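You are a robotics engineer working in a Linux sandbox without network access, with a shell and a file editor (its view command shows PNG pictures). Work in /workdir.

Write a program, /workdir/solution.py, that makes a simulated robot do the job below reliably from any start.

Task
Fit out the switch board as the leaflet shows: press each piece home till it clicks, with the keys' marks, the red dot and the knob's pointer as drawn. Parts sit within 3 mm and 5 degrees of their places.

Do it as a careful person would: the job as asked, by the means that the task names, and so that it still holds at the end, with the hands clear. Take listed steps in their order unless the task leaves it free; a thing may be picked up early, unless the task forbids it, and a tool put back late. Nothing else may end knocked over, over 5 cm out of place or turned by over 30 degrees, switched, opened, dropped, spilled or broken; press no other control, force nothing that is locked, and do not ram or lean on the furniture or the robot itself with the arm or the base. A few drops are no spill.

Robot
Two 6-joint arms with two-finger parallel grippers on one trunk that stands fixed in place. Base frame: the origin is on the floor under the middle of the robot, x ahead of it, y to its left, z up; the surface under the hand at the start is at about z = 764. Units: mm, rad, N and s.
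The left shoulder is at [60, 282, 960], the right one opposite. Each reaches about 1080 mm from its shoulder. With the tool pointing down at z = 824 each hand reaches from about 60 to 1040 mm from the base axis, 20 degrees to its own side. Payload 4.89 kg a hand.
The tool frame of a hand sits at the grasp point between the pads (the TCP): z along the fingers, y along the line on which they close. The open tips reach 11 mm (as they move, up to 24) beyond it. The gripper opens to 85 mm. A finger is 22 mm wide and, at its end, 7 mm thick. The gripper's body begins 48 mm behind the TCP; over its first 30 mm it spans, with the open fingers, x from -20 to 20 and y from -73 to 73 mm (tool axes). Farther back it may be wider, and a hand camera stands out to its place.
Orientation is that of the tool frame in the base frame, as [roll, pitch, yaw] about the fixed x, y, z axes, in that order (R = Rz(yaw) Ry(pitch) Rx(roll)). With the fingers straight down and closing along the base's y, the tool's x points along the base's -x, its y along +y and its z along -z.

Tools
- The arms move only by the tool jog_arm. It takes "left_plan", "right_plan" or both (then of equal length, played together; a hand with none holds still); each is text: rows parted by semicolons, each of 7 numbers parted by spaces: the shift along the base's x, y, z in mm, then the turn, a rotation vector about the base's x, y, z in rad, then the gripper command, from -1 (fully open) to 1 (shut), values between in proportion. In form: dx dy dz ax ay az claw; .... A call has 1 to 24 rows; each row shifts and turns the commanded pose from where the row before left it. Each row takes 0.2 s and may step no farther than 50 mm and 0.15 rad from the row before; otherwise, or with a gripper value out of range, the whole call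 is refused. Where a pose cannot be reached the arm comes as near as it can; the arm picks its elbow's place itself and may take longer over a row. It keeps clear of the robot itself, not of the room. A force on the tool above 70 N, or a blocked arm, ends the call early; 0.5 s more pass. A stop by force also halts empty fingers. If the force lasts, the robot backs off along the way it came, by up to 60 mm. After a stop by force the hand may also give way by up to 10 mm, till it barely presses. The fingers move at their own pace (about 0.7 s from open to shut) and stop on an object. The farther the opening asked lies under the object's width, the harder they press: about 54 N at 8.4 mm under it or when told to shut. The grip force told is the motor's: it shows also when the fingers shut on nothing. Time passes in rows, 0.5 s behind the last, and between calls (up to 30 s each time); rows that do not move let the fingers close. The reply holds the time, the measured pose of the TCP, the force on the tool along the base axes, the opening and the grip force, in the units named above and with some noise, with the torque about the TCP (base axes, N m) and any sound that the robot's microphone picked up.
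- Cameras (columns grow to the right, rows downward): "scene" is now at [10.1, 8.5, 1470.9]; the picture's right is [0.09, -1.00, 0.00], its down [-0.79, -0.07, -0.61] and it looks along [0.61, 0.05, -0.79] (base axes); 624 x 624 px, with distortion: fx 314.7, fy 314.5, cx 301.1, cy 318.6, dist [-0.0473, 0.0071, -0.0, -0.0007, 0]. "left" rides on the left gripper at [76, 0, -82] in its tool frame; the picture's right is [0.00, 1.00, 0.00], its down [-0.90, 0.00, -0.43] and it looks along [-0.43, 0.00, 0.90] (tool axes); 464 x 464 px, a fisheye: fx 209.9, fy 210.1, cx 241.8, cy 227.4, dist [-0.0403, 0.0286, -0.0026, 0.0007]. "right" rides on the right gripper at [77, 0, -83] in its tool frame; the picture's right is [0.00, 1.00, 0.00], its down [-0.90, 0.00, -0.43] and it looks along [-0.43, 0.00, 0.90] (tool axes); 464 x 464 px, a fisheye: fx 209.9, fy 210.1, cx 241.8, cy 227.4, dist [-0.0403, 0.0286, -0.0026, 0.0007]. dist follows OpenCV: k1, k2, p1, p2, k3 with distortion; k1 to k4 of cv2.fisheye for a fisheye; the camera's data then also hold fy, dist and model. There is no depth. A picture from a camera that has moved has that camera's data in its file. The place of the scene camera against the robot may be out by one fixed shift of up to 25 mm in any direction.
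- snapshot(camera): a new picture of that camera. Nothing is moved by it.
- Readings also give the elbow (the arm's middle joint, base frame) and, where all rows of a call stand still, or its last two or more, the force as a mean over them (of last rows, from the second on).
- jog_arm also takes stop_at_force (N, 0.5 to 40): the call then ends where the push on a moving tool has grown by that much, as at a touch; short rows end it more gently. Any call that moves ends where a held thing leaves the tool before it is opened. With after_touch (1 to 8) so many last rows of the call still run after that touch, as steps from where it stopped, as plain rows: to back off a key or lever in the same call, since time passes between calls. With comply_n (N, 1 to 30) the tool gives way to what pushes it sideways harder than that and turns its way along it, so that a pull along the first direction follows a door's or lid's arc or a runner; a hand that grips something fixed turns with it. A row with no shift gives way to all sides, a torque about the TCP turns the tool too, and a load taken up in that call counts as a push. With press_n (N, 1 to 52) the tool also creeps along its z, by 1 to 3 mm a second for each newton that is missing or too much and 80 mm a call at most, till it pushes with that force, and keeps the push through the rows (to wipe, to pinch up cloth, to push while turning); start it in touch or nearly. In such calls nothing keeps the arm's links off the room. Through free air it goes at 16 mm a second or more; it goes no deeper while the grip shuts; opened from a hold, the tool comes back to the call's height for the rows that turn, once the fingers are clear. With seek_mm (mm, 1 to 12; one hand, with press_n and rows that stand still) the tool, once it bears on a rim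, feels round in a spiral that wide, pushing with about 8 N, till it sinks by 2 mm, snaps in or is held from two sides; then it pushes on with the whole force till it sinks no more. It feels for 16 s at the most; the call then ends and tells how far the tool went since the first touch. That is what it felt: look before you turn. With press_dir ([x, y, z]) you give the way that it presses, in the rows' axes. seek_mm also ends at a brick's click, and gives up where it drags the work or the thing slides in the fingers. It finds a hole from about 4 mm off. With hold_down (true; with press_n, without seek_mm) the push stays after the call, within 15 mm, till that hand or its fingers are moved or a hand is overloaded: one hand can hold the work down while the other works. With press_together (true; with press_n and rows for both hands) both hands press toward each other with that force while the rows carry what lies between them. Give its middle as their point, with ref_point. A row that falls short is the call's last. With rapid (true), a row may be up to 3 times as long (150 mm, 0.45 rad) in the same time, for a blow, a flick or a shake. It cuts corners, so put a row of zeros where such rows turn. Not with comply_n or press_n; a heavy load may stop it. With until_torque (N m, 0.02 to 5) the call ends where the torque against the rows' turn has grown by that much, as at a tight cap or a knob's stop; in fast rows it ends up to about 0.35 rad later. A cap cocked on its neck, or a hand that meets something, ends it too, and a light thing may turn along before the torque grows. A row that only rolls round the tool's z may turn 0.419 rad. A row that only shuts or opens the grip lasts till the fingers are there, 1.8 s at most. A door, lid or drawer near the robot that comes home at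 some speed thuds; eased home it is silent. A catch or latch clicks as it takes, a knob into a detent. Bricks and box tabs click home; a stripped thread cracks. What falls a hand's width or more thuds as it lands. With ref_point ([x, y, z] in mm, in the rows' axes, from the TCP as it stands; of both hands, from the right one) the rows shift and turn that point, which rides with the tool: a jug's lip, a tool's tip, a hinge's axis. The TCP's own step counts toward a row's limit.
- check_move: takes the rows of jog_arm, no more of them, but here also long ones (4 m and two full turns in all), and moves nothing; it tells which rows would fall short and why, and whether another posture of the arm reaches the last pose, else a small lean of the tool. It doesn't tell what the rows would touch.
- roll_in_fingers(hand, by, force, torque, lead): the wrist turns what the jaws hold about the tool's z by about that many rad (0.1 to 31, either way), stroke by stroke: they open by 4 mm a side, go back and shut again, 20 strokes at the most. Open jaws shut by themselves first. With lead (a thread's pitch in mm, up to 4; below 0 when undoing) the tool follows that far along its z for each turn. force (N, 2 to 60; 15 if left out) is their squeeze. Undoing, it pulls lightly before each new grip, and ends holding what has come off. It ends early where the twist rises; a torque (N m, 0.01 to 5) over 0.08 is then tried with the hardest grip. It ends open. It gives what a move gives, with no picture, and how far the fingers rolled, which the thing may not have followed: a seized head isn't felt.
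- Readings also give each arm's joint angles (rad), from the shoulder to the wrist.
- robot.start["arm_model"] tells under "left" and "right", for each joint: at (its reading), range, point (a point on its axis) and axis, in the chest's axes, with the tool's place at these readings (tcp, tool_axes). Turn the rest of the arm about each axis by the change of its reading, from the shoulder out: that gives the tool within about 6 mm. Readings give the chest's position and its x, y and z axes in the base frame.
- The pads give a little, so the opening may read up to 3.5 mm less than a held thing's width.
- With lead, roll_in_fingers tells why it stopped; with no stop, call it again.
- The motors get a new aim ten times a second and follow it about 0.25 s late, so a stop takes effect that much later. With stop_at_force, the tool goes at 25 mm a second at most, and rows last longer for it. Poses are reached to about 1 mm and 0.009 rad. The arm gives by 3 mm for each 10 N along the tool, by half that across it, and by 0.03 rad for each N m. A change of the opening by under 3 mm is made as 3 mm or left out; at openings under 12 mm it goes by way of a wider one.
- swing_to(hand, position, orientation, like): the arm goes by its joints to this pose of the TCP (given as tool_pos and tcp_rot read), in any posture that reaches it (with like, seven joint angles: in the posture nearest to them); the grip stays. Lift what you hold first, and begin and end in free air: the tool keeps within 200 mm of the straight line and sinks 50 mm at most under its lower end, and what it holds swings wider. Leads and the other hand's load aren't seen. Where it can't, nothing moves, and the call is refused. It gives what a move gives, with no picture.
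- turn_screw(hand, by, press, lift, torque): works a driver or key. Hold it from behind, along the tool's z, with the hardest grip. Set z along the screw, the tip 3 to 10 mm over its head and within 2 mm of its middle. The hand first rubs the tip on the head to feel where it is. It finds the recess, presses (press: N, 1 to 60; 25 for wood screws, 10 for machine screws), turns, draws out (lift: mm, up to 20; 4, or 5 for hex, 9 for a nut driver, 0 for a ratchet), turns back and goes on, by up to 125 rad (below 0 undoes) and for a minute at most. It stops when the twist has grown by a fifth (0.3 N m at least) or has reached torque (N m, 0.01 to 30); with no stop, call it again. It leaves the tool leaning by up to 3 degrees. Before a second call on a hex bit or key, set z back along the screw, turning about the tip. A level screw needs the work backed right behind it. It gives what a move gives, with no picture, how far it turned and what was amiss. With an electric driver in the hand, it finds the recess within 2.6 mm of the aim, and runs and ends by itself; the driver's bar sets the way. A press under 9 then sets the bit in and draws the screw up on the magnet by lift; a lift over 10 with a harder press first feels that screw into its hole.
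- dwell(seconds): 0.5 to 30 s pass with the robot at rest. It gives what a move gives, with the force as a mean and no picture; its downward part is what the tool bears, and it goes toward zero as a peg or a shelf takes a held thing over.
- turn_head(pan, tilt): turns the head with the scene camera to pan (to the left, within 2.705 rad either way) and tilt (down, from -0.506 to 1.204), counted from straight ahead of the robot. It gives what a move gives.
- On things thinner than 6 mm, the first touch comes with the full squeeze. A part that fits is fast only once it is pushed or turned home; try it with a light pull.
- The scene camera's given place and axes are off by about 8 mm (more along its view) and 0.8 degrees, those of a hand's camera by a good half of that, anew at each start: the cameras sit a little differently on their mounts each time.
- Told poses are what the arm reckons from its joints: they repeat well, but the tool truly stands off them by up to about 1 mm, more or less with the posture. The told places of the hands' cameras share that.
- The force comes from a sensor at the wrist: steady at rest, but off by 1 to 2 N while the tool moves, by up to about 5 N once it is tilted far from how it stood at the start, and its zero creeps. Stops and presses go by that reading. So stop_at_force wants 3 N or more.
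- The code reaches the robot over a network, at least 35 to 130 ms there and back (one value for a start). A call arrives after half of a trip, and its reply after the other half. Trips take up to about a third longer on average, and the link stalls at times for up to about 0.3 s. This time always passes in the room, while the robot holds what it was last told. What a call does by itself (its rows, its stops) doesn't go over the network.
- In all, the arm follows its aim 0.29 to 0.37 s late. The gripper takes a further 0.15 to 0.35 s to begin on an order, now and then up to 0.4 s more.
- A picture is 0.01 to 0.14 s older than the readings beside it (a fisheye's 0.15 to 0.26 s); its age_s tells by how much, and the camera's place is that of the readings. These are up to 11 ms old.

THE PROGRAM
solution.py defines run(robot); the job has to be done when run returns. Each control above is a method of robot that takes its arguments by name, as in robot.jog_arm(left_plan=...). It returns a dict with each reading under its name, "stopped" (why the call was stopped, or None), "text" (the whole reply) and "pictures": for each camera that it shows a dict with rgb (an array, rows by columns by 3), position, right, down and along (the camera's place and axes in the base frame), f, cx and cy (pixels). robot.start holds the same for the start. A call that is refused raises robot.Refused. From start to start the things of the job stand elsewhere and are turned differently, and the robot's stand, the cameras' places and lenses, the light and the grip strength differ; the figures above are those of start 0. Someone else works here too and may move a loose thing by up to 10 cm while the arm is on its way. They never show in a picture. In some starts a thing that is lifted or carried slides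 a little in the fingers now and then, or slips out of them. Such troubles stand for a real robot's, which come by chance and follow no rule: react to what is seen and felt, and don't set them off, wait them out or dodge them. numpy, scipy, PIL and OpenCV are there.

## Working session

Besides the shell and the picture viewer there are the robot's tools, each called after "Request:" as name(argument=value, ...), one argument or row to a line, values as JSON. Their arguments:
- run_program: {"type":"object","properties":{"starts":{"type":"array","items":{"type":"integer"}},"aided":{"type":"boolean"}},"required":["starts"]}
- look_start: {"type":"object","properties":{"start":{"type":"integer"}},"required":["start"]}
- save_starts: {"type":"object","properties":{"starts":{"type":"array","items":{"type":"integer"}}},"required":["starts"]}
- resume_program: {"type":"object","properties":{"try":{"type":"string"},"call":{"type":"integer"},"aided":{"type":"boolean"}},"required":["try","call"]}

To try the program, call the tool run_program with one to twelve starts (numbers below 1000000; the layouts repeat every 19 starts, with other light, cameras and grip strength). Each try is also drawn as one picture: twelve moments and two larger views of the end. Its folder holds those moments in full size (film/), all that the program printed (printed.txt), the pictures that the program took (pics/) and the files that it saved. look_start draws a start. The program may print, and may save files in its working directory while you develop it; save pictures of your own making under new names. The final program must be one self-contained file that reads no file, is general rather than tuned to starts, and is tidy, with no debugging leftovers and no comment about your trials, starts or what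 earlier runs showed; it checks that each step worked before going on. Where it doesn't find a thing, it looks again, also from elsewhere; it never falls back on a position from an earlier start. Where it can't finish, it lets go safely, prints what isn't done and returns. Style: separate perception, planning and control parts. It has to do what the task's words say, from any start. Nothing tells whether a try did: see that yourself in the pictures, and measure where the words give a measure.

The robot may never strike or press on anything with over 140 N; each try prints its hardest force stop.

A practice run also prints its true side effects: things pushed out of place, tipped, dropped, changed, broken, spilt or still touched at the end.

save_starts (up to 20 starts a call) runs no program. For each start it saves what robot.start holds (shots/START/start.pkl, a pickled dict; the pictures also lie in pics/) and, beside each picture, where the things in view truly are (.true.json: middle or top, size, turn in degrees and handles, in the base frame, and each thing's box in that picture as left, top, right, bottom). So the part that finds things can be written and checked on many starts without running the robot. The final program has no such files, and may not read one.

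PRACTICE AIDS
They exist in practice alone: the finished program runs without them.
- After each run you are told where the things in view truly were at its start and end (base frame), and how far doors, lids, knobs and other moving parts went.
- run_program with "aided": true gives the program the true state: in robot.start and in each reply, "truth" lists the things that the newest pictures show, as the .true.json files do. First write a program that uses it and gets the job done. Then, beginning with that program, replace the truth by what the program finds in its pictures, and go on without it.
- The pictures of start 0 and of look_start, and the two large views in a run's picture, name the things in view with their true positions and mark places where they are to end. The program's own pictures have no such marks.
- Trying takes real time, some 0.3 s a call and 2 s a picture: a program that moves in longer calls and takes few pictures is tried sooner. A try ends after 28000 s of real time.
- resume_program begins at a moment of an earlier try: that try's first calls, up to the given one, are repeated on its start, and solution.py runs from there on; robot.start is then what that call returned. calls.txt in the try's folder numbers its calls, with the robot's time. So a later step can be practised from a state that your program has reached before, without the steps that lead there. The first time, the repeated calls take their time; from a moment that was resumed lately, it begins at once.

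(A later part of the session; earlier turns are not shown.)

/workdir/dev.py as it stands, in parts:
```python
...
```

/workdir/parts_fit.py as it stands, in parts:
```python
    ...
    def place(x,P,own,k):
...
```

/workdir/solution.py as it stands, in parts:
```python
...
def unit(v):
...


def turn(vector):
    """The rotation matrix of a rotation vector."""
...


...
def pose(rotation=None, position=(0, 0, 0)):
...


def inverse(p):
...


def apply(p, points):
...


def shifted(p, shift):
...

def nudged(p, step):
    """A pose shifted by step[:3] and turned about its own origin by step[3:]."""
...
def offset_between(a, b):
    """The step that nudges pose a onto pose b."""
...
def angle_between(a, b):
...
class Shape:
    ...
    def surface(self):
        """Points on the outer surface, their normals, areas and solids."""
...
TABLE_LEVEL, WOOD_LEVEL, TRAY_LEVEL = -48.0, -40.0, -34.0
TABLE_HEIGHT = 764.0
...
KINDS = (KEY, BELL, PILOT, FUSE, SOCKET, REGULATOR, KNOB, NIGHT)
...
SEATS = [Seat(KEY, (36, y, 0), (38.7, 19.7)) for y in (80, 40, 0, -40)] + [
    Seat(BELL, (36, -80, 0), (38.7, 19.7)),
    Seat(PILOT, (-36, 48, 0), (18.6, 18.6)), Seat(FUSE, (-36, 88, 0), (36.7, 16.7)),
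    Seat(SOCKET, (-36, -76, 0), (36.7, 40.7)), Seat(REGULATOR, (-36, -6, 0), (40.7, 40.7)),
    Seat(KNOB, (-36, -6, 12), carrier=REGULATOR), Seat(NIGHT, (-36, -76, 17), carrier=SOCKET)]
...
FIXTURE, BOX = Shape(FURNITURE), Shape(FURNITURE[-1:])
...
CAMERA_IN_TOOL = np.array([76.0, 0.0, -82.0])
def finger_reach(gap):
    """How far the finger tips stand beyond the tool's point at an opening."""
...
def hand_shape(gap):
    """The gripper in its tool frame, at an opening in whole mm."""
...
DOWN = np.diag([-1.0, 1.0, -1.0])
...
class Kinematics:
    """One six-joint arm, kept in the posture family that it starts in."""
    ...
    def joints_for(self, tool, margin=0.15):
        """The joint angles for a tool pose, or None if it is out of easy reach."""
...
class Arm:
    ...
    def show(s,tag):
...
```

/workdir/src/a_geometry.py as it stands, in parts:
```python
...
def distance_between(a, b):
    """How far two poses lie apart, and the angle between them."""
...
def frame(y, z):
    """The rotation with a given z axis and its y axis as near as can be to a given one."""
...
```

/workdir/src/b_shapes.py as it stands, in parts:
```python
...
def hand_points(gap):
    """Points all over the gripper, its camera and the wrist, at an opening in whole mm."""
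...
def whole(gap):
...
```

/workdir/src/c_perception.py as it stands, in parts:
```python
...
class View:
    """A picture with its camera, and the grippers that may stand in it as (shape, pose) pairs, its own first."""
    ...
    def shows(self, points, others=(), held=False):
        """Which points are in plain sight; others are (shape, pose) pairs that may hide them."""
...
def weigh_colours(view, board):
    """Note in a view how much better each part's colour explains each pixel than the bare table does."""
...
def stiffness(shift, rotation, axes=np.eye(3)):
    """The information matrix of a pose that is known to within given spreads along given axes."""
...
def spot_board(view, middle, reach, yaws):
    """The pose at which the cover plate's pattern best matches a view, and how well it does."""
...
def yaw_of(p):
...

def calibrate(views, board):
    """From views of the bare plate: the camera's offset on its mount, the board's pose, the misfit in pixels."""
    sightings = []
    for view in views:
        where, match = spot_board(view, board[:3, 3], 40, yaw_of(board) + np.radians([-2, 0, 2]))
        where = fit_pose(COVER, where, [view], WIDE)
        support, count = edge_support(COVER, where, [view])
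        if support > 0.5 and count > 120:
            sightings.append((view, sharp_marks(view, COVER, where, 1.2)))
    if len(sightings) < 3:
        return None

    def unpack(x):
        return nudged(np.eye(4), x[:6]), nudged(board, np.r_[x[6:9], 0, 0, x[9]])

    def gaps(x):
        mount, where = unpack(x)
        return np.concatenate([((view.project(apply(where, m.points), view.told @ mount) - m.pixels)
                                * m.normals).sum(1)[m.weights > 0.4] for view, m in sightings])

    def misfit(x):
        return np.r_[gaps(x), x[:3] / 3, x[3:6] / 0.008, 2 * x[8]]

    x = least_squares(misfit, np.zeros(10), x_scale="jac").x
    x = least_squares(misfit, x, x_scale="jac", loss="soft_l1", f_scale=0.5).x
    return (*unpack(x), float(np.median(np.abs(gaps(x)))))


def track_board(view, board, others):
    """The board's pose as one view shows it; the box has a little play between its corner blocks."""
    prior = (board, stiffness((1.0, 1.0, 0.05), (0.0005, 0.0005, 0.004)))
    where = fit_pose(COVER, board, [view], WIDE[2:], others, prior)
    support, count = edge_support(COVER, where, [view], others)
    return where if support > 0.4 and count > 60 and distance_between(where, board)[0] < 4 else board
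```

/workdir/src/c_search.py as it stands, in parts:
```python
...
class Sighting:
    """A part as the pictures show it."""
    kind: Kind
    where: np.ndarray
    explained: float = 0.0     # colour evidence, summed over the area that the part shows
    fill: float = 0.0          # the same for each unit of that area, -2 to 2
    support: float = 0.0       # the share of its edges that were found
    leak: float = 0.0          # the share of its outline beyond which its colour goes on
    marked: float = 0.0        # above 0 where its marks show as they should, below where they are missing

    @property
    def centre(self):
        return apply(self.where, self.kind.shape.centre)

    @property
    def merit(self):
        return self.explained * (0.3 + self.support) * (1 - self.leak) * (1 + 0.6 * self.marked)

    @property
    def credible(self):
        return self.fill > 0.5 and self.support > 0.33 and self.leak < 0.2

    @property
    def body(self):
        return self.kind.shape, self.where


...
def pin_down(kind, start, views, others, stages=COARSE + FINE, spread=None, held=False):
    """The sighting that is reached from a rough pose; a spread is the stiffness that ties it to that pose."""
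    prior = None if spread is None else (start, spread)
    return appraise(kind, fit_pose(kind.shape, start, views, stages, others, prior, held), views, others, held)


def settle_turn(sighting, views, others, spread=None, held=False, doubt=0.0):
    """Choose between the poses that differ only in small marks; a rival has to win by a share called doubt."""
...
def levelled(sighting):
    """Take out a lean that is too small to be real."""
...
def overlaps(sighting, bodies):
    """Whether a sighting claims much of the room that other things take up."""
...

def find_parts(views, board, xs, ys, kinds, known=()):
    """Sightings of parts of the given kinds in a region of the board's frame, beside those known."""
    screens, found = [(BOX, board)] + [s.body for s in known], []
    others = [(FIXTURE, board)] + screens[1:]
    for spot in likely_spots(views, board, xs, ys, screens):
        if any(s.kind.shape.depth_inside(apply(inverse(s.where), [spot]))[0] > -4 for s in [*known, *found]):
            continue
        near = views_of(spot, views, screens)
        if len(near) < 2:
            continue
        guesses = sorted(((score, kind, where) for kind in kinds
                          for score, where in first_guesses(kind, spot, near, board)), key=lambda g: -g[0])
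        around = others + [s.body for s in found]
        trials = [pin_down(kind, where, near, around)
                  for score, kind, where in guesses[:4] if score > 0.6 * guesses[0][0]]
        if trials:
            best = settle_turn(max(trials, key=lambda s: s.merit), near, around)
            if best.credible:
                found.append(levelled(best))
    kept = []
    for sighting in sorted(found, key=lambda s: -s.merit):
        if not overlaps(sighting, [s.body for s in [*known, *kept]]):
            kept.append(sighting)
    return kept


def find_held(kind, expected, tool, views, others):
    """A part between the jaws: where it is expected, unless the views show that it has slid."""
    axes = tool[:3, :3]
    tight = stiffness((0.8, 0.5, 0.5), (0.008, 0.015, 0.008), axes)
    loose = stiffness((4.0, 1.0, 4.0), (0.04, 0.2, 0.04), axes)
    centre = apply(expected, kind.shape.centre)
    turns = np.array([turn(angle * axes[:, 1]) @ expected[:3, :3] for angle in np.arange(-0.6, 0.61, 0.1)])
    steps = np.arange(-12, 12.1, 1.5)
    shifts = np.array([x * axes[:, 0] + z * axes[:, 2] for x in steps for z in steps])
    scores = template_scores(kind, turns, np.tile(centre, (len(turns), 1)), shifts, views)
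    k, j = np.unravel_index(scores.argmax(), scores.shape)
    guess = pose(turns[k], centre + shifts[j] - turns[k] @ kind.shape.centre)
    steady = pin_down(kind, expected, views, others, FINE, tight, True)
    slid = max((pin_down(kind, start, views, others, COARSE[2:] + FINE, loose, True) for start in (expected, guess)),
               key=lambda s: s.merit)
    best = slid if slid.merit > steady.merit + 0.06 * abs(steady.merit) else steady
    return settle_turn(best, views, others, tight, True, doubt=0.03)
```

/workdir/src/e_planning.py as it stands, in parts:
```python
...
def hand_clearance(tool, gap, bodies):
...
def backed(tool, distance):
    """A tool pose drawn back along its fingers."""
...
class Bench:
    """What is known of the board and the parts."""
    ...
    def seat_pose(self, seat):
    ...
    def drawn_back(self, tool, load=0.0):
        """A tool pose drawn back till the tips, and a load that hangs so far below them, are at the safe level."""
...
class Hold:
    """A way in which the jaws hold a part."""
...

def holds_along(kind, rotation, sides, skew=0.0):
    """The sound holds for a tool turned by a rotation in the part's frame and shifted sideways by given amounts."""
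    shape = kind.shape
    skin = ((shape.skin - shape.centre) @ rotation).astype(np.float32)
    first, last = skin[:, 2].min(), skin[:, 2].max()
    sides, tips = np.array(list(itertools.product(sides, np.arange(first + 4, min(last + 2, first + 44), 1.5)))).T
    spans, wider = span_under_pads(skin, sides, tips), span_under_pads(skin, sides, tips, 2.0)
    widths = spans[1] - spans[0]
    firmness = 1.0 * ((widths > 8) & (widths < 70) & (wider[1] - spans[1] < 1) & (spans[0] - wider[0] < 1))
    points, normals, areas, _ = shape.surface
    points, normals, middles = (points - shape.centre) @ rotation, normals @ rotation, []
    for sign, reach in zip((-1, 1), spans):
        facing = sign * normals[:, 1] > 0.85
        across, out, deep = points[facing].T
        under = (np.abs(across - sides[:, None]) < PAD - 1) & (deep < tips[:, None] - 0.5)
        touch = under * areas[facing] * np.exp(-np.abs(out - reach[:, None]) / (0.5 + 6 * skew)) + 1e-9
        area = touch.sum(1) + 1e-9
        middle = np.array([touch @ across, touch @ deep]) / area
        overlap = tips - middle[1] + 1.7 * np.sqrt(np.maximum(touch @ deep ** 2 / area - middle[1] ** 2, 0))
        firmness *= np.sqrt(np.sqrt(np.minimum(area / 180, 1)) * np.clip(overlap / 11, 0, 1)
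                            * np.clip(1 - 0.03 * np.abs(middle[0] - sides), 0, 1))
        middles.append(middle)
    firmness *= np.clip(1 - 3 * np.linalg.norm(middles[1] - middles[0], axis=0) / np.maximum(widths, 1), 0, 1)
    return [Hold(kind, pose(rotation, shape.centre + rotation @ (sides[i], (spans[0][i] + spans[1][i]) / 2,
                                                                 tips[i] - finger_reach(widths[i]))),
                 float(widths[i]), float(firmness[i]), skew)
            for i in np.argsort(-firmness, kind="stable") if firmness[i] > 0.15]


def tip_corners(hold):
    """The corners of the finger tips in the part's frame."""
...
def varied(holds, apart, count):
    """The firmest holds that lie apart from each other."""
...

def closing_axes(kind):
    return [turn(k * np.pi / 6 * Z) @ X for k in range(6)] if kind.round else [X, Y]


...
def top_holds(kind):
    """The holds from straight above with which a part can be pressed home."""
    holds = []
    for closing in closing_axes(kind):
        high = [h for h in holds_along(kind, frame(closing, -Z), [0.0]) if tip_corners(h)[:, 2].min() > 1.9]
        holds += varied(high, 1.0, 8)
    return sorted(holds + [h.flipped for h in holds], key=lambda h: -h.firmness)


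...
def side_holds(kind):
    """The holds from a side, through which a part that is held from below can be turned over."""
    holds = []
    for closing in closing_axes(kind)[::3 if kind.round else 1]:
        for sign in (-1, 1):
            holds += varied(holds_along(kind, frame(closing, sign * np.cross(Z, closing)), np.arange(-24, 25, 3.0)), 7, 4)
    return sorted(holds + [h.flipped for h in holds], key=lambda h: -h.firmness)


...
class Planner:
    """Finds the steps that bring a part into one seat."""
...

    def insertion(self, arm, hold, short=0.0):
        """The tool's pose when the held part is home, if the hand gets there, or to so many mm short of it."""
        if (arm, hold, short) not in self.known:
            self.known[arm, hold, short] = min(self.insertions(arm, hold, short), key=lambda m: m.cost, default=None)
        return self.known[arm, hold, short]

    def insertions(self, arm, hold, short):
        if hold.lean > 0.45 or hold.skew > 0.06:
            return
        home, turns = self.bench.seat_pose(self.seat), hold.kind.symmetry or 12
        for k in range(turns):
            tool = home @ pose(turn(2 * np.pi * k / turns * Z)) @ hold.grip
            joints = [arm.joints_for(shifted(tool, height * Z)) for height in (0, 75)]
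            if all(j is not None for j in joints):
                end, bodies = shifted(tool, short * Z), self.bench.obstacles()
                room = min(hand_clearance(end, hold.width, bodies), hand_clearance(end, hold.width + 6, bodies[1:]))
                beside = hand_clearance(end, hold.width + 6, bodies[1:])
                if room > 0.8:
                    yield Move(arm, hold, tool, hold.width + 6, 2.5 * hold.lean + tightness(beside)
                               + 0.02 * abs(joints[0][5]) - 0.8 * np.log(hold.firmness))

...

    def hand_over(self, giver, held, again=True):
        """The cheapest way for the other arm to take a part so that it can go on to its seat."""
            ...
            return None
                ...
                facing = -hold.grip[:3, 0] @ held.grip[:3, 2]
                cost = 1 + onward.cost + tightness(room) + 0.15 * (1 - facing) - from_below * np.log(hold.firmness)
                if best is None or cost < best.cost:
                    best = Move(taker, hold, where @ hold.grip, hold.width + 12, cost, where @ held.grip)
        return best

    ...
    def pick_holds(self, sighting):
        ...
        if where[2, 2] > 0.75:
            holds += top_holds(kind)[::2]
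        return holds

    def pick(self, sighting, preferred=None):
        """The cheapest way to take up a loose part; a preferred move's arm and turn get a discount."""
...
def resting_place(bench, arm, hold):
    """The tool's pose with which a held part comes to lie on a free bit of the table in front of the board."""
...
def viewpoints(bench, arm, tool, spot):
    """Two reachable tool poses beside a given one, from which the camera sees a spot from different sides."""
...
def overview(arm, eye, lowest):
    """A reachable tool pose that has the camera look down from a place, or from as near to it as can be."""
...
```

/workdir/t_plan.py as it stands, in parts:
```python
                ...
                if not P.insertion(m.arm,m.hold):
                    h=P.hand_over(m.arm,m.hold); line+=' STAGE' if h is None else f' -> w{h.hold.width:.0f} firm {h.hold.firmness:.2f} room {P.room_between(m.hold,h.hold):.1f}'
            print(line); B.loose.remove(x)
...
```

```bash
cd /workdir && python3 - <<'EOF'
s=open('src/e_planning.py').read()
s=s.replace('def holds_along(kind, rotation, sides, skew=0.0):','def holds_along(kind, rotation, sides, skew=0.0, step=1.5):')
s=s.replace('min(last + 2, first + 44), 1.5)','min(last + 2, first + 44), step)')
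s=s.replace('''    points, normals, areas, _ = shape.surface
''','''    points, normals, areas, owner = shape.surface
    areas = areas * (shape.colours[owner] != MINT)     # a ball turns between flat pads
''')
s=s.replace('''[h for h in holds_along(kind, frame(closing, -Z), [0.0]) if tip_corners(h)[:, 2].min() > 1.9]
        holds += varied(high, 1.0, 8)''','''[h for h in holds_along(kind, frame(closing, -Z), [0.0], step=0.5) if tip_corners(h)[:, 2].min() > 2.1]
        holds += varied(high, 1.4, 8)''')
s=s.replace('''                room = min(hand_clearance(end, hold.width, bodies), hand_clearance(end, hold.width + 6, bodies[1:]))
                beside = hand_clearance(end, hold.width + 6, bodies[1:])
                if room > 0.8:
''','''                beside = hand_clearance(shifted(end, 3 * Z), hold.width + 6, bodies[1:])
                if min(beside, hand_clearance(end, hold.width, bodies)) > 0.8:
''')
s=s.replace("            holds += top_holds(kind)[::2]\n","            holds += top_holds(kind)[::2]\n")
s=s.replace('''        holds += varied(high, 1.4, 8)
    return sorted(holds + [h.flipped for h in holds], key=lambda h: -h.firmness)''','''        holds += varied(high, 1.4, 8)
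    return either_way(holds)''')
s=s.replace('''np.arange(-24, 25, 3.0)), 7, 4)
    return sorted(holds + [h.flipped for h in holds], key=lambda h: -h.firmness)''','''np.arange(-24, 25, 3.0)), 7, 4)
    return either_way(holds)''')
s=s.replace('''def closing_axes(kind):''','''def either_way(holds):
    """Each hold with the camera on the one side and on the other, the firmest first."""
    return [turned for hold in sorted(holds, key=lambda h: -h.firmness) for turned in (hold, hold.flipped)]


def closing_axes(kind):''')
open('src/e_planning.py','w').write(s)
EOF
cat > src/f_control.py <<'EOF'


# =============================================================================
# Control
# =============================================================================

class Setback(Exception):
    """A step did not come off."""


class Rig:
    """The robot with its newest readings."""

    def __init__(self, robot):
        self.robot, self.readings = robot, robot.start
        self.clicks = 0
        self.hands = [Hand(self, "left"), Hand(self, "right")]

    def call(self, control, **arguments):
        try:
            self.readings = getattr(self.robot, control)(**arguments)
        except self.robot.Refused as refusal:
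            raise Setback(f"a move was refused: {refusal}") from None
        heard = [line for line in self.readings["text"].splitlines() if line.startswith("heard")]
        self.clicks += any("snap" in line or "click" in line for line in heard)
        return self.readings["stopped"]

    def picture(self, camera):
        return self.robot.snapshot(camera=camera)["pictures"][camera]


class Hand:
    """One arm with its gripper and its camera."""

    def __init__(self, rig, side):
        self.rig, self.side = rig, side
        self.sign = 1 if side == "left" else -1
        self.arm = Kinematics(rig.robot.start, side)
        self.claw = -1.0
        self.mount = None      # how the camera truly sits against its told place
        self.hold = None

    @property
    def other(self):
        return self.rig.hands[self.side == "left"]

    @property
    def tool(self):
        readings = self.rig.readings
        return pose(Rotation.from_euler("xyz", readings[f"{self.side}_tcp_rot"]).as_matrix(),
                    readings[f"{self.side}_tool_pos"])

    @property
    def gap(self):
        return self.rig.readings[f"{self.side}_finger_gap"]

    @property
    def force(self):
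        return np.array(self.rig.readings[f"{self.side}_contact_force"])

    def jog(self, steps, **options):
        """Play rows of shifts and turns; tells why they were stopped, if they were."""
        for first in range(0, len(steps), 24):
            plan = "; ".join(" ".join(f"{value:.5f}" for value in (*step, self.claw)) for step in steps[first:first + 24])
            stopped = self.rig.call("jog_arm", **{f"{self.side}_plan": plan}, **options)
            if self.hold is not None and self.gap < self.hold.width - 9:
                self.hold = None
                raise Setback("the part slipped out of the fingers")
            if stopped:
                return stopped
        return None

    def follow(self, path, pace=48.0, **options):
        """Go through some poses in rows that are as long as the pace allows."""
        steps, last, limit = [], path[0], np.array([pace, 0.145])
        for here, ahead in zip(path[1:], path[2:] + [None]):
            if ahead is None or np.any(distance_between(last, ahead) > limit):
                count = int(np.max(distance_between(last, here) / limit)) + 1
                steps += [offset_between(last, here) / count] * count
                last = here
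        return self.jog(steps + [np.zeros(6)] * 2, **options)

    def move(self, goal, pace=48.0, level=None):
        """Go straight to a pose through free air, on the way no lower than a level."""
        for _ in range(3):
            path = self.arm.path(self.tool, goal)
            if level is not None:
                path[1:-1] = [self.raised(tool, level - 3) for tool in path[1:-1]]
            stopped = self.follow(path, pace)
            shift, angle = distance_between(self.tool, goal)
            if shift < 3 and angle < 0.03:
                return
            if stopped and "force" in stopped:
                break
        raise Setback(f"the {self.side} hand did not get where it was sent")

    def feel(self, goal, force=5.0):
        """Go slowly toward a pose; tells whether a touch ended that."""
        return bool(self.follow(self.arm.path(self.tool, goal), 4.0, stop_at_force=force))

    def raised(self, tool, level):
        """A pose moved up till the hand and its load are above a level."""
        points = hand_points(whole(self.gap))
        if self.hold is not None:
            points = np.vstack([points, apply(inverse(self.hold.grip), self.hold.kind.shape.corners)])
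        return shifted(tool, max(level - tool[2, 3] - (points @ tool[2, :3]).min(), 0) * Z)

    def travel(self, goal, level):
        """Go up to a level, across, and down to a pose."""
        start, end = self.raised(self.tool, level), self.raised(goal, level)
        if start[2, 3] > self.tool[2, 3] + 4:
            self.move(start, 30.0)
        if end[2, 3] > goal[2, 3] + 4:
            self.move(end, level=level)
            self.move(goal, 20.0)
        else:
            self.move(goal, level=level)

    def park(self, level):
        home = pose(DOWN, (430, 440 * self.sign, 1000))
        if distance_between(self.tool, home)[0] > 10:
            self.travel(home, level)

    def open(self, gap=85.0):
        self.claw, self.hold = float(np.clip(1 - gap / 42.6, -1, 1)), None
        self.jog([np.zeros(6)])

    def shut(self):
        self.claw = 1.0
        self.jog([np.zeros(6)])

    def press(self, force, rows=5, **options):
        """Push straight down with a force."""
        return self.jog([np.zeros(6)] * rows, press_n=force, press_dir=[0, 0, -1], **options)

    def look(self):
        return View(self.rig.picture(self.side), self.mount,
                    [(hand_shape(whole(hand.gap)), hand.tool) for hand in (self, self.other)])


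class Fitter:
    """Does the job, one seat after the other."""

    ATTEMPTS = 8
    PRESSES = (22, 32, 42, 52)

    def __init__(self, robot):
        self.rig = Rig(robot)
        self.hands = self.rig.hands
        self.bench = None

    def hand_of(self, arm):
        return next(hand for hand in self.hands if hand.arm is arm)

    def travel(self, hand, goal):
        hand.travel(goal, self.bench.safe_level)

    def park(self, hand):
        hand.park(self.bench.safe_level if self.bench else TABLE_HEIGHT + 130)

    def look(self, hand):
        view = hand.look()
        weigh_colours(view, self.bench.board)
        return view

    # ----- getting to know the bench

    def sight_board(self):
        """Find the board roughly with the scene camera, turning the head if need be."""
        for aim in (None, (0.0, 0.9), (0.4, 0.8), (-0.4, 0.8)):
            if aim is not None:
                self.rig.call("turn_head", pan=aim[0], tilt=aim[1])
            board, match = spot_board(View(self.rig.picture("scene")), (700, 0, TABLE_HEIGHT - TABLE_LEVEL), 300,
                                      np.radians(np.arange(-30, 31, 2)))
            if match > 0.45:
                return board
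        raise Setback("the switch board is not to be seen")

    def calibrate(self, hand, board):
        """Look at the bare plate from several sides to learn how the camera sits; gives the board's pose."""
        level, views = board[2, 3] + 45, []
        hand.travel(overview(hand.arm, apply(board, (-50, 0, 240)), level), level)
        board = spot_board(hand.look(), board[:3, 3], 90, yaw_of(board) + np.radians(np.arange(-6, 7, 2)))[0]
        for distance in (175, 200):
            for yaw, lean in ((0, (0, 0, 0)), (1.3, (0, -0.15, 0)), (-1.3, (0, -0.15, 0)),
                              (0, (0, -0.55, 0)), (0, (-0.55 * hand.sign, 0, 0))):
                rotation = turn(lean) @ turn(yaw * Z) @ DOWN
                tool = pose(rotation, board[:3, 3] - rotation @ (distance * unit((-0.15, 0, 1)) + CAMERA_IN_TOOL))
                tool = hand.raised(tool, level)
                if hand.arm.joints_for(tool) is not None:
                    hand.travel(tool, level)
                    views.append(hand.look())
            result = calibrate(views, board)
            if result is not None and result[2] < 0.4:
                hand.mount = result[0]
                return result[1]
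        raise Setback(f"the {hand.side} camera does not make out the cover plate")

    def overviews(self, hand, places):
        """Views from above some places in the board's frame, mirrored for the right hand."""
        self.park(hand.other)
        hand.open()
        views = []
        for x, y in places:
            tool = overview(hand.arm, apply(self.bench.board, (x, y * hand.sign, 185)), 0)
            if tool is not None:
                self.travel(hand, hand.raised(tool, self.bench.safe_level))
                views.append(self.look(hand))
        return views

    def prepare(self):
        """Find the board, set up both hand cameras and take stock of the parts."""
        for hand in self.hands:
            self.park(hand)
        board, views, boards = self.sight_board(), [], []
        for hand in self.hands:
            self.park(hand.other)
            board = self.calibrate(hand, board)
            boards.append(board)
            self.bench = Bench(nudged(boards[0], offset_between(boards[0], board) / 2))
            views += self.overviews(hand, ((70, 60), (70, 170), (70, 280), (-170, 280), (-170, 170), (-170, 60)))
        self.take_stock(views, (-270, 200), (-350, 350))

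    def take_stock(self, views, xs, ys):
        """Replace what is known of the loose parts in a region of the board's frame by what views show."""
        bench = self.bench
        found = find_parts(views, bench.board, xs, ys, bench.wanted, bench.fitted)
        for old in bench.loose:
            x, y, _ = apply(inverse(bench.board), old.centre)
            inside = xs[0] + 15 < x < xs[1] - 15 and ys[0] + 15 < y < ys[1] - 15
            if not inside and not overlaps(old, [s.body for s in found]):
                found.append(old)
        bench.loose = found

    def search(self, wide):
        """Look the table over again, from other places if the search is a wide one."""
        places = ((110, 40), (110, 200), (110, 360), (-60, 360), (-60, 200), (-240, 360), (-240, 200), (-240, 40)) \
            if wide else ((50, 80), (50, 260), (-100, 170), (-220, 260), (-220, 80))
        views = [view for hand in self.hands for view in self.overviews(hand, places)]
        self.take_stock(views, (-430, 290) if wide else (-380, 200), (-470, 470) if wide else (-410, 410))

    def look_round(self, hand, tool, spot, reach):
        """Take stock within a reach of a spot, from two sides of a tool pose."""
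        self.park(hand.other)
        if hand.gap < 80:
            hand.open()
        views = []
        for viewpoint in viewpoints(self.bench, hand.arm, tool, spot):
            self.travel(hand, viewpoint)
            views.append(self.look(hand))
        self.take_stock_near(views, spot, reach)
        return views

    def take_stock_near(self, views, spot, reach):
        x, y, _ = apply(inverse(self.bench.board), spot)
        self.take_stock(views, (x - reach, x + reach), (y - reach, y + reach))

    def look_down_on(self, spot, reach, hand=None):
        """Take stock around a spot from above it."""
        hand = hand or self.hands[int(spot[1] < 0)]
        tool = overview(hand.arm, np.array([spot[0] - 40, spot[1], self.bench.board[2, 3] + 150]), 0)
        if tool is not None:
            self.look_round(hand, hand.raised(tool, self.bench.safe_level), spot, reach)

    # ----- taking a part up

    def candidates(self, kind, spot=None, reach=np.inf):
        near = [s for s in self.bench.loose if s.kind is kind and (spot is None or np.linalg.norm(s.centre - spot) < reach)]
        return sorted(near, key=lambda s: -s.support * min(s.fill, 1) * (1 - 2 * s.leak) - 0.5 * s.marked)

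    def choose(self, planner):
        """The part for a seat that is the easiest to take, and the way to take it."""
        kind = planner.seat.kind
        for wide in (False, True):
            if not self.candidates(kind):
                self.search(wide)
        missing = sum(seat.kind is kind and seat not in self.bench.filled for seat in SEATS)
        sightings = self.candidates(kind)[:missing]
        if not sightings:
            raise Setback(f"no {kind.name} is to be seen")
        plans = [(s, planner.pick(s)) for s in sightings]
        plans = [plan for plan in plans if plan[1] is not None]
        if not plans:
            self.look_down_on(sightings[0].centre, 80)
            raise Setback(f"there is no room to grip the {kind.name}")
        return min(plans, key=lambda plan: plan[1].cost)

    def take_up(self, planner):
        """Pick up a part for a seat; gives the hand that holds it."""
        bench, kind = self.bench, planner.seat.kind
        sighting, move = self.choose(planner)
        spot = sighting.centre
        views = self.look_round(self.hand_of(move.arm), bench.drawn_back(move.tool), spot, 75)
        if not self.candidates(kind, spot, 60):
            self.take_stock_near(views, spot, 140)
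            raise Setback(f"the {kind.name} is not where it was")
        sighting = min(self.candidates(kind, spot, 60), key=lambda s: np.linalg.norm(s.centre - spot))
        for _ in range(3):
            move = planner.pick(sighting, move)
            if move is None:
                raise Setback(f"there is no room to grip the {kind.name}")
            hand = self.hand_of(move.arm)
            self.park(hand.other)
            self.travel(hand, bench.drawn_back(move.tool))
            hand.open(move.opening)
            hand.move(backed(move.tool, 45), 20.0)
            views.append(self.look(hand))
            before, screens = sighting.where, bench.screens(sighting)
            if not still_there(sighting, views[-1], screens):
                raise Setback(f"the {kind.name} has moved")
            refine(sighting, views[-3:], screens)
            shift, angle = distance_between(before, sighting.where)
            if shift < 2.5 and angle < 0.1:
                break
        self.grip(hand, sighting, move.hold)
        return hand

    def grip(self, hand, sighting, hold):
        """Close on a part from just behind the hold, and lift it."""
        goal = sighting.where @ hold.grip
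        hand.move(backed(goal, 30), 10.0)
        if hand.feel(goal) and distance_between(hand.tool, goal)[0] > 3:
            hand.move(backed(goal, 45), 15.0)
            raise Setback("a finger met something on the way down")
        self.close_on(hand, sighting.where, hold)
        self.bench.loose.remove(sighting)
        hand.move(shifted(hand.tool, 20 * Z), 8.0)
        hand.move(self.bench.drawn_back(hand.tool, 25), 25.0)

    def close_on(self, hand, where, hold):
        """Shut the jaws on a part at a pose and check by the opening that they have it."""
        opening = hand.gap
        hand.shut()
        if not -4.5 < hand.gap - hold.width < 3 + 15 * hold.skew:
            hand.open(opening)
            hand.move(backed(hand.tool, 45), 15.0)
            raise Setback(f"the jaws did not close on the {hold.kind.name} as planned")
        grip = inverse(where) @ hand.tool
        grip[:3, 3] += grip[:3, 1] * (grip[:3, 1] @ (hold.grip[:3, 3] - grip[:3, 3]))
        hand.hold = Hold(hold.kind, grip, hand.gap, hold.firmness, hold.skew)

    def check_hold(self, hand, views):
        """Learn from views how the part now sits between the jaws."""
        hold, tool = hand.hold, hand.tool
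        seen = find_held(hold.kind, tool @ inverse(hold.grip), tool, views, self.bench.screens())
        if seen.support < 0.25:
            raise Setback(f"the {hold.kind.name} is not to be made out between the jaws")
        hand.hold = Hold(hold.kind, inverse(seen.where) @ tool, hand.gap, hold.firmness, hold.skew)

    # ----- turning it upright

    def hand_over(self, giver, planner):
        """Pass the part to the other hand; gives that hand."""
        taker, move = giver.other, planner.hand_over(giver.arm, giver.hold)
        for _ in range(3):
            if move is None:
                raise Setback("the other hand cannot take the part")
            taker.open(move.opening)
            self.travel(giver, move.giver_tool)
            self.travel(taker, backed(move.tool, 60))
            self.check_hold(giver, [self.look(giver), self.look(taker)])
            move = planner.hand_over(giver.arm, giver.hold, preferred=move)
            where = giver.tool @ inverse(giver.hold.grip)
            if move is not None and distance_between(where @ move.hold.grip, backed(taker.tool, -60))[1] < 0.45:
                break
            self.park(taker)
        else:
            raise Setback("the part does not stay put in the fingers")
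        goal = where @ move.hold.grip
        if abs(taker.gap - move.opening) > 4:
            taker.open(move.opening)
        taker.move(backed(goal, 35), 15.0)
        if taker.feel(goal) and distance_between(taker.tool, goal)[0] > 3:
            taker.move(backed(goal, 60), 15.0)
            raise Setback("the hands touched")
        self.close_on(taker, where, move.hold)
        giver.open(giver.gap + 12)
        giver.move(backed(giver.tool, 60), 15.0)
        self.check_hold(taker, [self.look(taker), self.look(giver)])
        return taker

    def lay_down(self, hand):
        """Lay the held part on the table in front of the board."""
        self.park(hand.other)
        goal = resting_place(self.bench, hand.arm, hand.hold)
        if goal is not None:
            self.travel(hand, shifted(goal, 25 * Z))
        hand.feel(shifted(hand.tool, (TABLE_HEIGHT - 15 - hand.tool[2, 3]) * Z), 4.0)
        spot = apply(hand.tool @ inverse(hand.hold.grip), hand.hold.kind.shape.centre)
        hand.move(shifted(hand.tool, 1.5 * Z))
        hand.open(hand.gap + 14)
        hand.move(backed(hand.tool, 45), 15.0)
        self.look_down_on(spot, 90, hand)

    # ----- fitting it

    def line_up(self, hand, planner):
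        """Bring the held part to just above its seat; gives the tool's pose with the part home."""
        bench, seat = self.bench, planner.seat
        self.park(hand.other)
        for _ in range(4):
            move = planner.insertion(hand.arm, hand.hold, 6.0, hand.tool)
            if move is None:
                return None
            hover = shifted(move.tool, (seat.kind.depth + 14) * Z)
            if distance_between(hand.tool, hover)[0] > 15 or distance_between(hand.tool, hover)[1] > 0.2:
                self.travel(hand, hover)
            else:
                hand.move(hover, 10.0)
            view = self.look(hand)
            self.check_hold(hand, [view])
            part = (seat.kind.shape, hand.tool @ inverse(hand.hold.grip))
            bench.board = track_board(view, bench.board, bench.screens()[1:] + [part])
            again = planner.insertion(hand.arm, hand.hold, 6.0, hand.tool)
            if again is not None:
                shift, angle = distance_between(again.tool, move.tool)
                if shift < 4 and angle < 0.08:
                    return again.tool
        return None

    def enter(self, hand, home, depth):
        """Lower the held part into its seat, feeling for the opening if it meets the rim."""
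        def sunk():
            return self.rig.clicks > clicks or hand.tool[2, 3] - home[2, 3] < depth - 6.5

        clicks = self.rig.clicks
        hand.move(shifted(home, (depth + 5) * Z), 6.0)
        hand.feel(home, 4.0)
        if not sunk():
            hand.press(20, comply_n=3)
        if not sunk():
            hand.press(2)
            hand.press(22, seek_mm=5)
        if not sunk():
            hand.press(2)
            hand.move(shifted(home, (depth + 14) * Z), 8.0)
        return sunk()

    def press_home(self, hand, clicks):
        """Press harder and harder till a click is heard, then take the push off."""
        for force in self.PRESSES:
            if self.rig.clicks == clicks:
                hand.press(force, comply_n=6)
        hand.press(2)
        return self.rig.clicks > clicks

    def insert(self, hand, planner):
        """Put the held part into its seat and let go; tells whether it clicked, or None if the hold does not suit."""
        clicks = self.rig.clicks
        for _ in range(3):
            home = self.line_up(hand, planner)
            if home is None:
                return None
            if self.enter(hand, home, planner.seat.kind.depth):
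                clicked = self.press_home(hand, clicks)
                hand.open(hand.gap + 7)
                hand.move(shifted(hand.tool, 45 * Z), 15.0)
                return clicked
        raise Setback("the part does not go into its seat")

    def push_in(self, hand, sighting):
        """Press a part that stands in its seat with the shut finger tips; tells whether it clicked."""
        top = apply(sighting.where, (0, 0, sighting.kind.shape.corners[:, 2].max()))
        tools = [pose(turn(yaw * Z) @ DOWN, top + finger_reach(0) * Z) for yaw in (np.pi / 2, -np.pi / 2, 0)]
        tools = [tool for tool in tools if hand.arm.joints_for(shifted(tool, 40 * Z)) is not None]
        if not tools:
            raise Setback("the seat is out of reach")
        tool, clicks = min(tools, key=lambda t: distance_between(t, hand.tool)[1]), self.rig.clicks
        hand.shut()
        self.travel(hand, shifted(tool, 10 * Z))
        hand.feel(shifted(tool, -20 * Z), 4.0)
        clicked = self.press_home(hand, clicks)
        hand.move(shifted(hand.tool, 45 * Z), 15.0)
        hand.open()
        return clicked

    def in_seat(self, hand, seat):
        """The part that the hand's camera sees standing in a seat, turned as it should be."""
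        hand.open()
        return find_seated(seat.kind, self.bench.seat_pose(seat), [self.look(hand)], self.bench.screens())

    def attempt(self, seat):
        """Fetch a part, turn it upright and press it home."""
        planner = Planner(self.bench, [hand.arm for hand in self.hands], seat)
        hand = self.take_up(planner)
        self.check_hold(hand, [self.look(hand)])
        for _ in range(4):
            suits = planner.insertion(hand.arm, hand.hold, 6.0) is not None
            clicked = self.insert(hand, planner) if suits else None
            if clicked is not None:
                break
            hand = self.hand_over(hand, planner)
        else:
            raise Setback("the part cannot be turned upright")
        seen = self.in_seat(hand, seat)
        if seen is not None and not clicked:
            clicked = self.push_in(hand, seen)
        if not clicked:
            self.look_down_on(self.bench.seat_pose(seat)[:3, 3], 100, hand)
            raise Setback("the part did not click home")

    def recover(self, spots):
        """Free both hands, and look where a part may have fallen."""
        for hand in sorted(self.hands, key=lambda hand: hand.hold is not None):
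            if hand.hold is not None:
                self.lay_down(hand)
            elif hand.gap < 80:
                hand.move(self.bench.drawn_back(hand.tool), 20.0)
                hand.open()

    def fit(self, seat):
        """Fill one seat; gives what was amiss if that fails."""
        trouble = None
        for _ in range(self.ATTEMPTS):
            try:
                if trouble is not None:
                    self.recover([])
                self.attempt(seat)
                self.bench.filled.append(seat)
                return None
            except Setback as setback:
                trouble = str(setback)
                print(f"{seat.kind.name}: {trouble}")
        return trouble

    def finish(self):
        for hand in self.hands:
            self.park(hand)


def run(robot):
    fitter = Fitter(robot)
    fitter.prepare()
    for seat in SEATS:
        trouble = fitter.fit(seat)
        if trouble:
            print(f"Not done: {seat.kind.name}, because {trouble}.")
    fitter.finish()
EOF
python3 - <<'EOF'
s=open('/workdir/src/c_search.py').read()
s+='''

def still_there(sighting, view, others):
    """Whether a newer view shows a part where it was sighted, as far as it shows that place."""
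    points = apply(sighting.where, sighting.kind.shape.surface[0][::10])
    if view.shows(points, others).mean() < 0.25:
        return True
    seen = pin_down(sighting.kind, sighting.where, [view], others, FINE, stiffness(0.5, 0.02))
    return seen.fill > 0.1 and seen.support > 0.3


def refine(sighting, views, others):
    """Bring a sighting into line with closer views."""
    better = pin_down(sighting.kind, sighting.where, views, others, FINE)
    sighting.where = levelled(settle_turn(better, views, others, doubt=0.02)).where


def find_seated(kind, home, views, others):
    """The part that stands in a seat, home or not, if it is turned as it should be."""
    along = stiffness((0.5, 0.5, 3.0), 0.015)
    seen = max((pin_down(kind, shifted(home, height * Z), views, others, WIDE[2:], along) for height in (0, 3, 7)),
               key=lambda s: s.support)
    if seen.support < 0.35 or settle_turn(seen, views, others, along, doubt=0.05).marked > seen.marked + 0.2:
        return None
    return seen
'''
open('/workdir/src/c_search.py','w').write(s)
s=open('/workdir/src/e_planning.py').read()
a=s.index('    def insertion(self, arm, hold, short=0.0)'); b=s.index('    def insertions(')
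s=s[:a]+'''    def insertion(self, arm, hold, short=0.0, near=None):
        """The best way to bring a held part home, or to so many mm short of it; turns near a given one are preferred."""
        if near is not None:
            return min(self.insertions(arm, hold, short), default=None,
                       key=lambda move: move.cost + 0.1 * distance_between(move.tool, near)[1])
        if (arm, hold, short) not in self.known:
            self.known[arm, hold, short] = min(self.insertions(arm, hold, short), key=lambda m: m.cost, default=None)
        return self.known[arm, hold, short]

'''+s[b:]
s=s.replace("def hand_over(self, giver, held, again=True):","def hand_over(self, giver, held, again=True, preferred=None):")
s=s.replace('''- from_below * np.log(hold.firmness)
''','''- from_below * np.log(hold.firmness)
                if preferred is not None and distance_between(hold.grip, preferred.hold.grip)[1] > 0.1:
                    cost += 0.5
''')
open('/workdir/src/e_planning.py','w').write(s)
EOF
cat > hooks.py <<'EOF'


# ---- development hooks (not part of the final file) ----
import pickle, time, traceback
np.set_printoptions(suppress=True, precision=1, linewidth=200)
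LOG = dict(views=[], calls=[]); OUT = open('trace.txt', 'w'); STATE = {}
def P(*a): print('[%4.0f #%d]' % (STATE['rig'].readings['t'], STATE['n']), *a, file=OUT, flush=True)
def deg(a, b): return np.degrees(offset_between(a, b)[3:])
def S(s): return 'None' if s is None else f"{s.kind.name} {s.centre} tilt{np.degrees(angle_between(s.where[:3,2],Z)):.0f} yaw{np.degrees(yaw_of(s.where)):.0f} m{s.merit:.0f} f{s.fill:.2f} s{s.support:.2f} l{s.leak:.2f} k{s.marked:.2f}"
def M(m): return 'None' if m is None else f"cost{m.cost:.2f} w{m.hold.width:.0f}/{m.opening:.0f} firm{m.hold.firmness:.2f} skew{m.hold.skew:.2f} lean{m.hold.lean:.2f} toollean{angle_between(m.tool[:3,2],-Z):.2f} at{m.tool[:3,3]}"
def pack(x):
    if isinstance(x, View): return ('view', x.tag)
    if isinstance(x, Kind): return ('kind', x.name)
    if isinstance(x, Shape): return ('shape', next((k.name for k in KINDS if k.shape is x), 'FIXTURE' if x is FIXTURE else 'BOX'))
    if isinstance(x, Sighting): return ('sighting', x.kind.name, x.where.copy())
    if isinstance(x, (list, tuple)): return [pack(y) for y in x]
    return x
def spy(name, show):
    f = globals()[name]
    def g(*a):
        args = pack(a); t = time.process_time(); r = f(*a); LOG['calls'].append((name, STATE['n'], args, pack(r))); P(name, show(r, *a), '(%.1fs)' % (time.process_time() - t)); return r
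    globals()[name] = g
spy('find_parts', lambda r, *a: ''.join('\n        ' + S(s) for s in r))
spy('find_held', lambda r, k, e, tool, v, o: f"{S(r)} views{len(v)} slid {offset_between(e, r.where)[:3] @ tool[:3,:3]} {deg(e, r.where) @ tool[:3,:3]}")
spy('find_seated', lambda r, k, h, *a: S(r) + ('' if r is None else f' off {r.where[:3,3]-h[:3,3]}'))
spy('still_there', lambda r, *a: r)
spy('refine', lambda r, s, *a: S(s))
spy('track_board', lambda r, v, b, o: f'{r[:3,3]} {r[:3,3]-b[:3,3]} {np.degrees(yaw_of(r)):.2f}')
spy('calibrate', lambda r, *a: r and f'{r[0][:3,3]} {r[1][:3,3]} {np.degrees(yaw_of(r[1])):.2f} e{r[2]:.2f}')
def method(cls, name, show):
    f = getattr(cls, name)
    def g(self, *a, **k):
        t = time.process_time(); r = f(self, *a, **k); line = show(self, r, *a, **k)
        if line: P(name, line, '(%.1fs)' % (time.process_time() - t))
        return r
    setattr(cls, name, g)
def called(self, r, *a, **k):
    STATE['n'] += 1; heard = [l for l in self.readings['text'].splitlines() if l.startswith('heard')]
    if heard or (r and 'as was asked' not in r): return f'{heard} {r}'
def shot(self, r, camera): STATE['n'] += 1
def looked(self, r):
    r.tag = len(LOG['views']); LOG['views'].append(dict(call=STATE['n'], side=self.side, mount=self.mount, hands=[(h.gap, h.tool) for h in (self, self.other)], board=STATE['fitter'].bench and STATE['fitter'].bench.board))
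method(Rig, 'call', called); method(Rig, 'picture', shot); method(Hand, 'look', looked)
method(Hand, 'feel', lambda s, r, goal, *a: f'{s.side} touch={r} off {s.tool[:3,3]-goal[:3,3]} F{s.force}')
method(Hand, 'press', lambda s, r, f, **k: f'{f} {k} {s.tool[:3,3]} F{s.force} gap{s.gap}')
method(Hand, 'shut', lambda s, r: f'{s.side} gap {s.gap} F{s.force}')
method(Planner, 'pick', lambda s, r, x, *a: f"{x.kind.name} {x.centre} {r and 'LR'[s.arms.index(r.arm)]} {M(r)}")
method(Fitter, 'line_up', lambda s, r, *a: 'None' if r is None else f'home {r[:3,3]} lean {np.degrees(angle_between(r[:3,2],-Z)):.1f}')
method(Fitter, 'hand_over', lambda s, r, *a: f'to {r.side}')
method(Fitter, 'fit', lambda s, r, seat: f'======== {seat.kind.name} {r}')
_sb = Setback.__init__
def _init(self, m): _sb(self, m); P('SETBACK', m)
Setback.__init__ = _init
_fi = Fitter.__init__
def _finit(self, robot): _fi(self, robot); STATE.update(rig=self.rig, fitter=self, n=0); LOG['start'] = {k: v for k, v in robot.start.items() if k != 'pictures'}
Fitter.__init__ = _finit
_run = run
def run(robot):
    try: _run(robot)
    except Exception: P(traceback.format_exc()); raise
    finally: pickle.dump(LOG, open('log.pkl', 'wb')); P('cpu', time.process_time())
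EOF
cat > build.sh <<'EOF'
#!/bin/sh
# ./build.sh [dev]
cd /workdir; cat src/[a-f]*.py > solution.py
[ "$1" = dev ] && cat hooks.py $2 >> solution.py
python3 -c "import ast;ast.parse(open('solution.py').read())"; wc -l solution.py
EOF
chmod +x build.sh; ./build.sh dev
python3 t_plan.py 26 | tail -3
```

```text
2153 solution.py
  fan regulator   [ 173. -223.  -22.] tilt 18 t1.8 R cost 4.50 w46/60 firm 0.99 skew 0.00 toollean 0.13 lean 0.29 STAGE
  fan knob        [-173. -157.  -35.] tilt 29 t1.6 R cost 1.75 w26/40 firm 0.51 skew 0.00 toollean 0.50 lean 0.00
  night lamp      [ -84. -190.  -28.] tilt 86 t5.1 R cost 2.37 w34/48 firm 0.97 skew 0.00 toollean 0.05 lean 1.50 -> w26 firm 0.34 room 6.0
```

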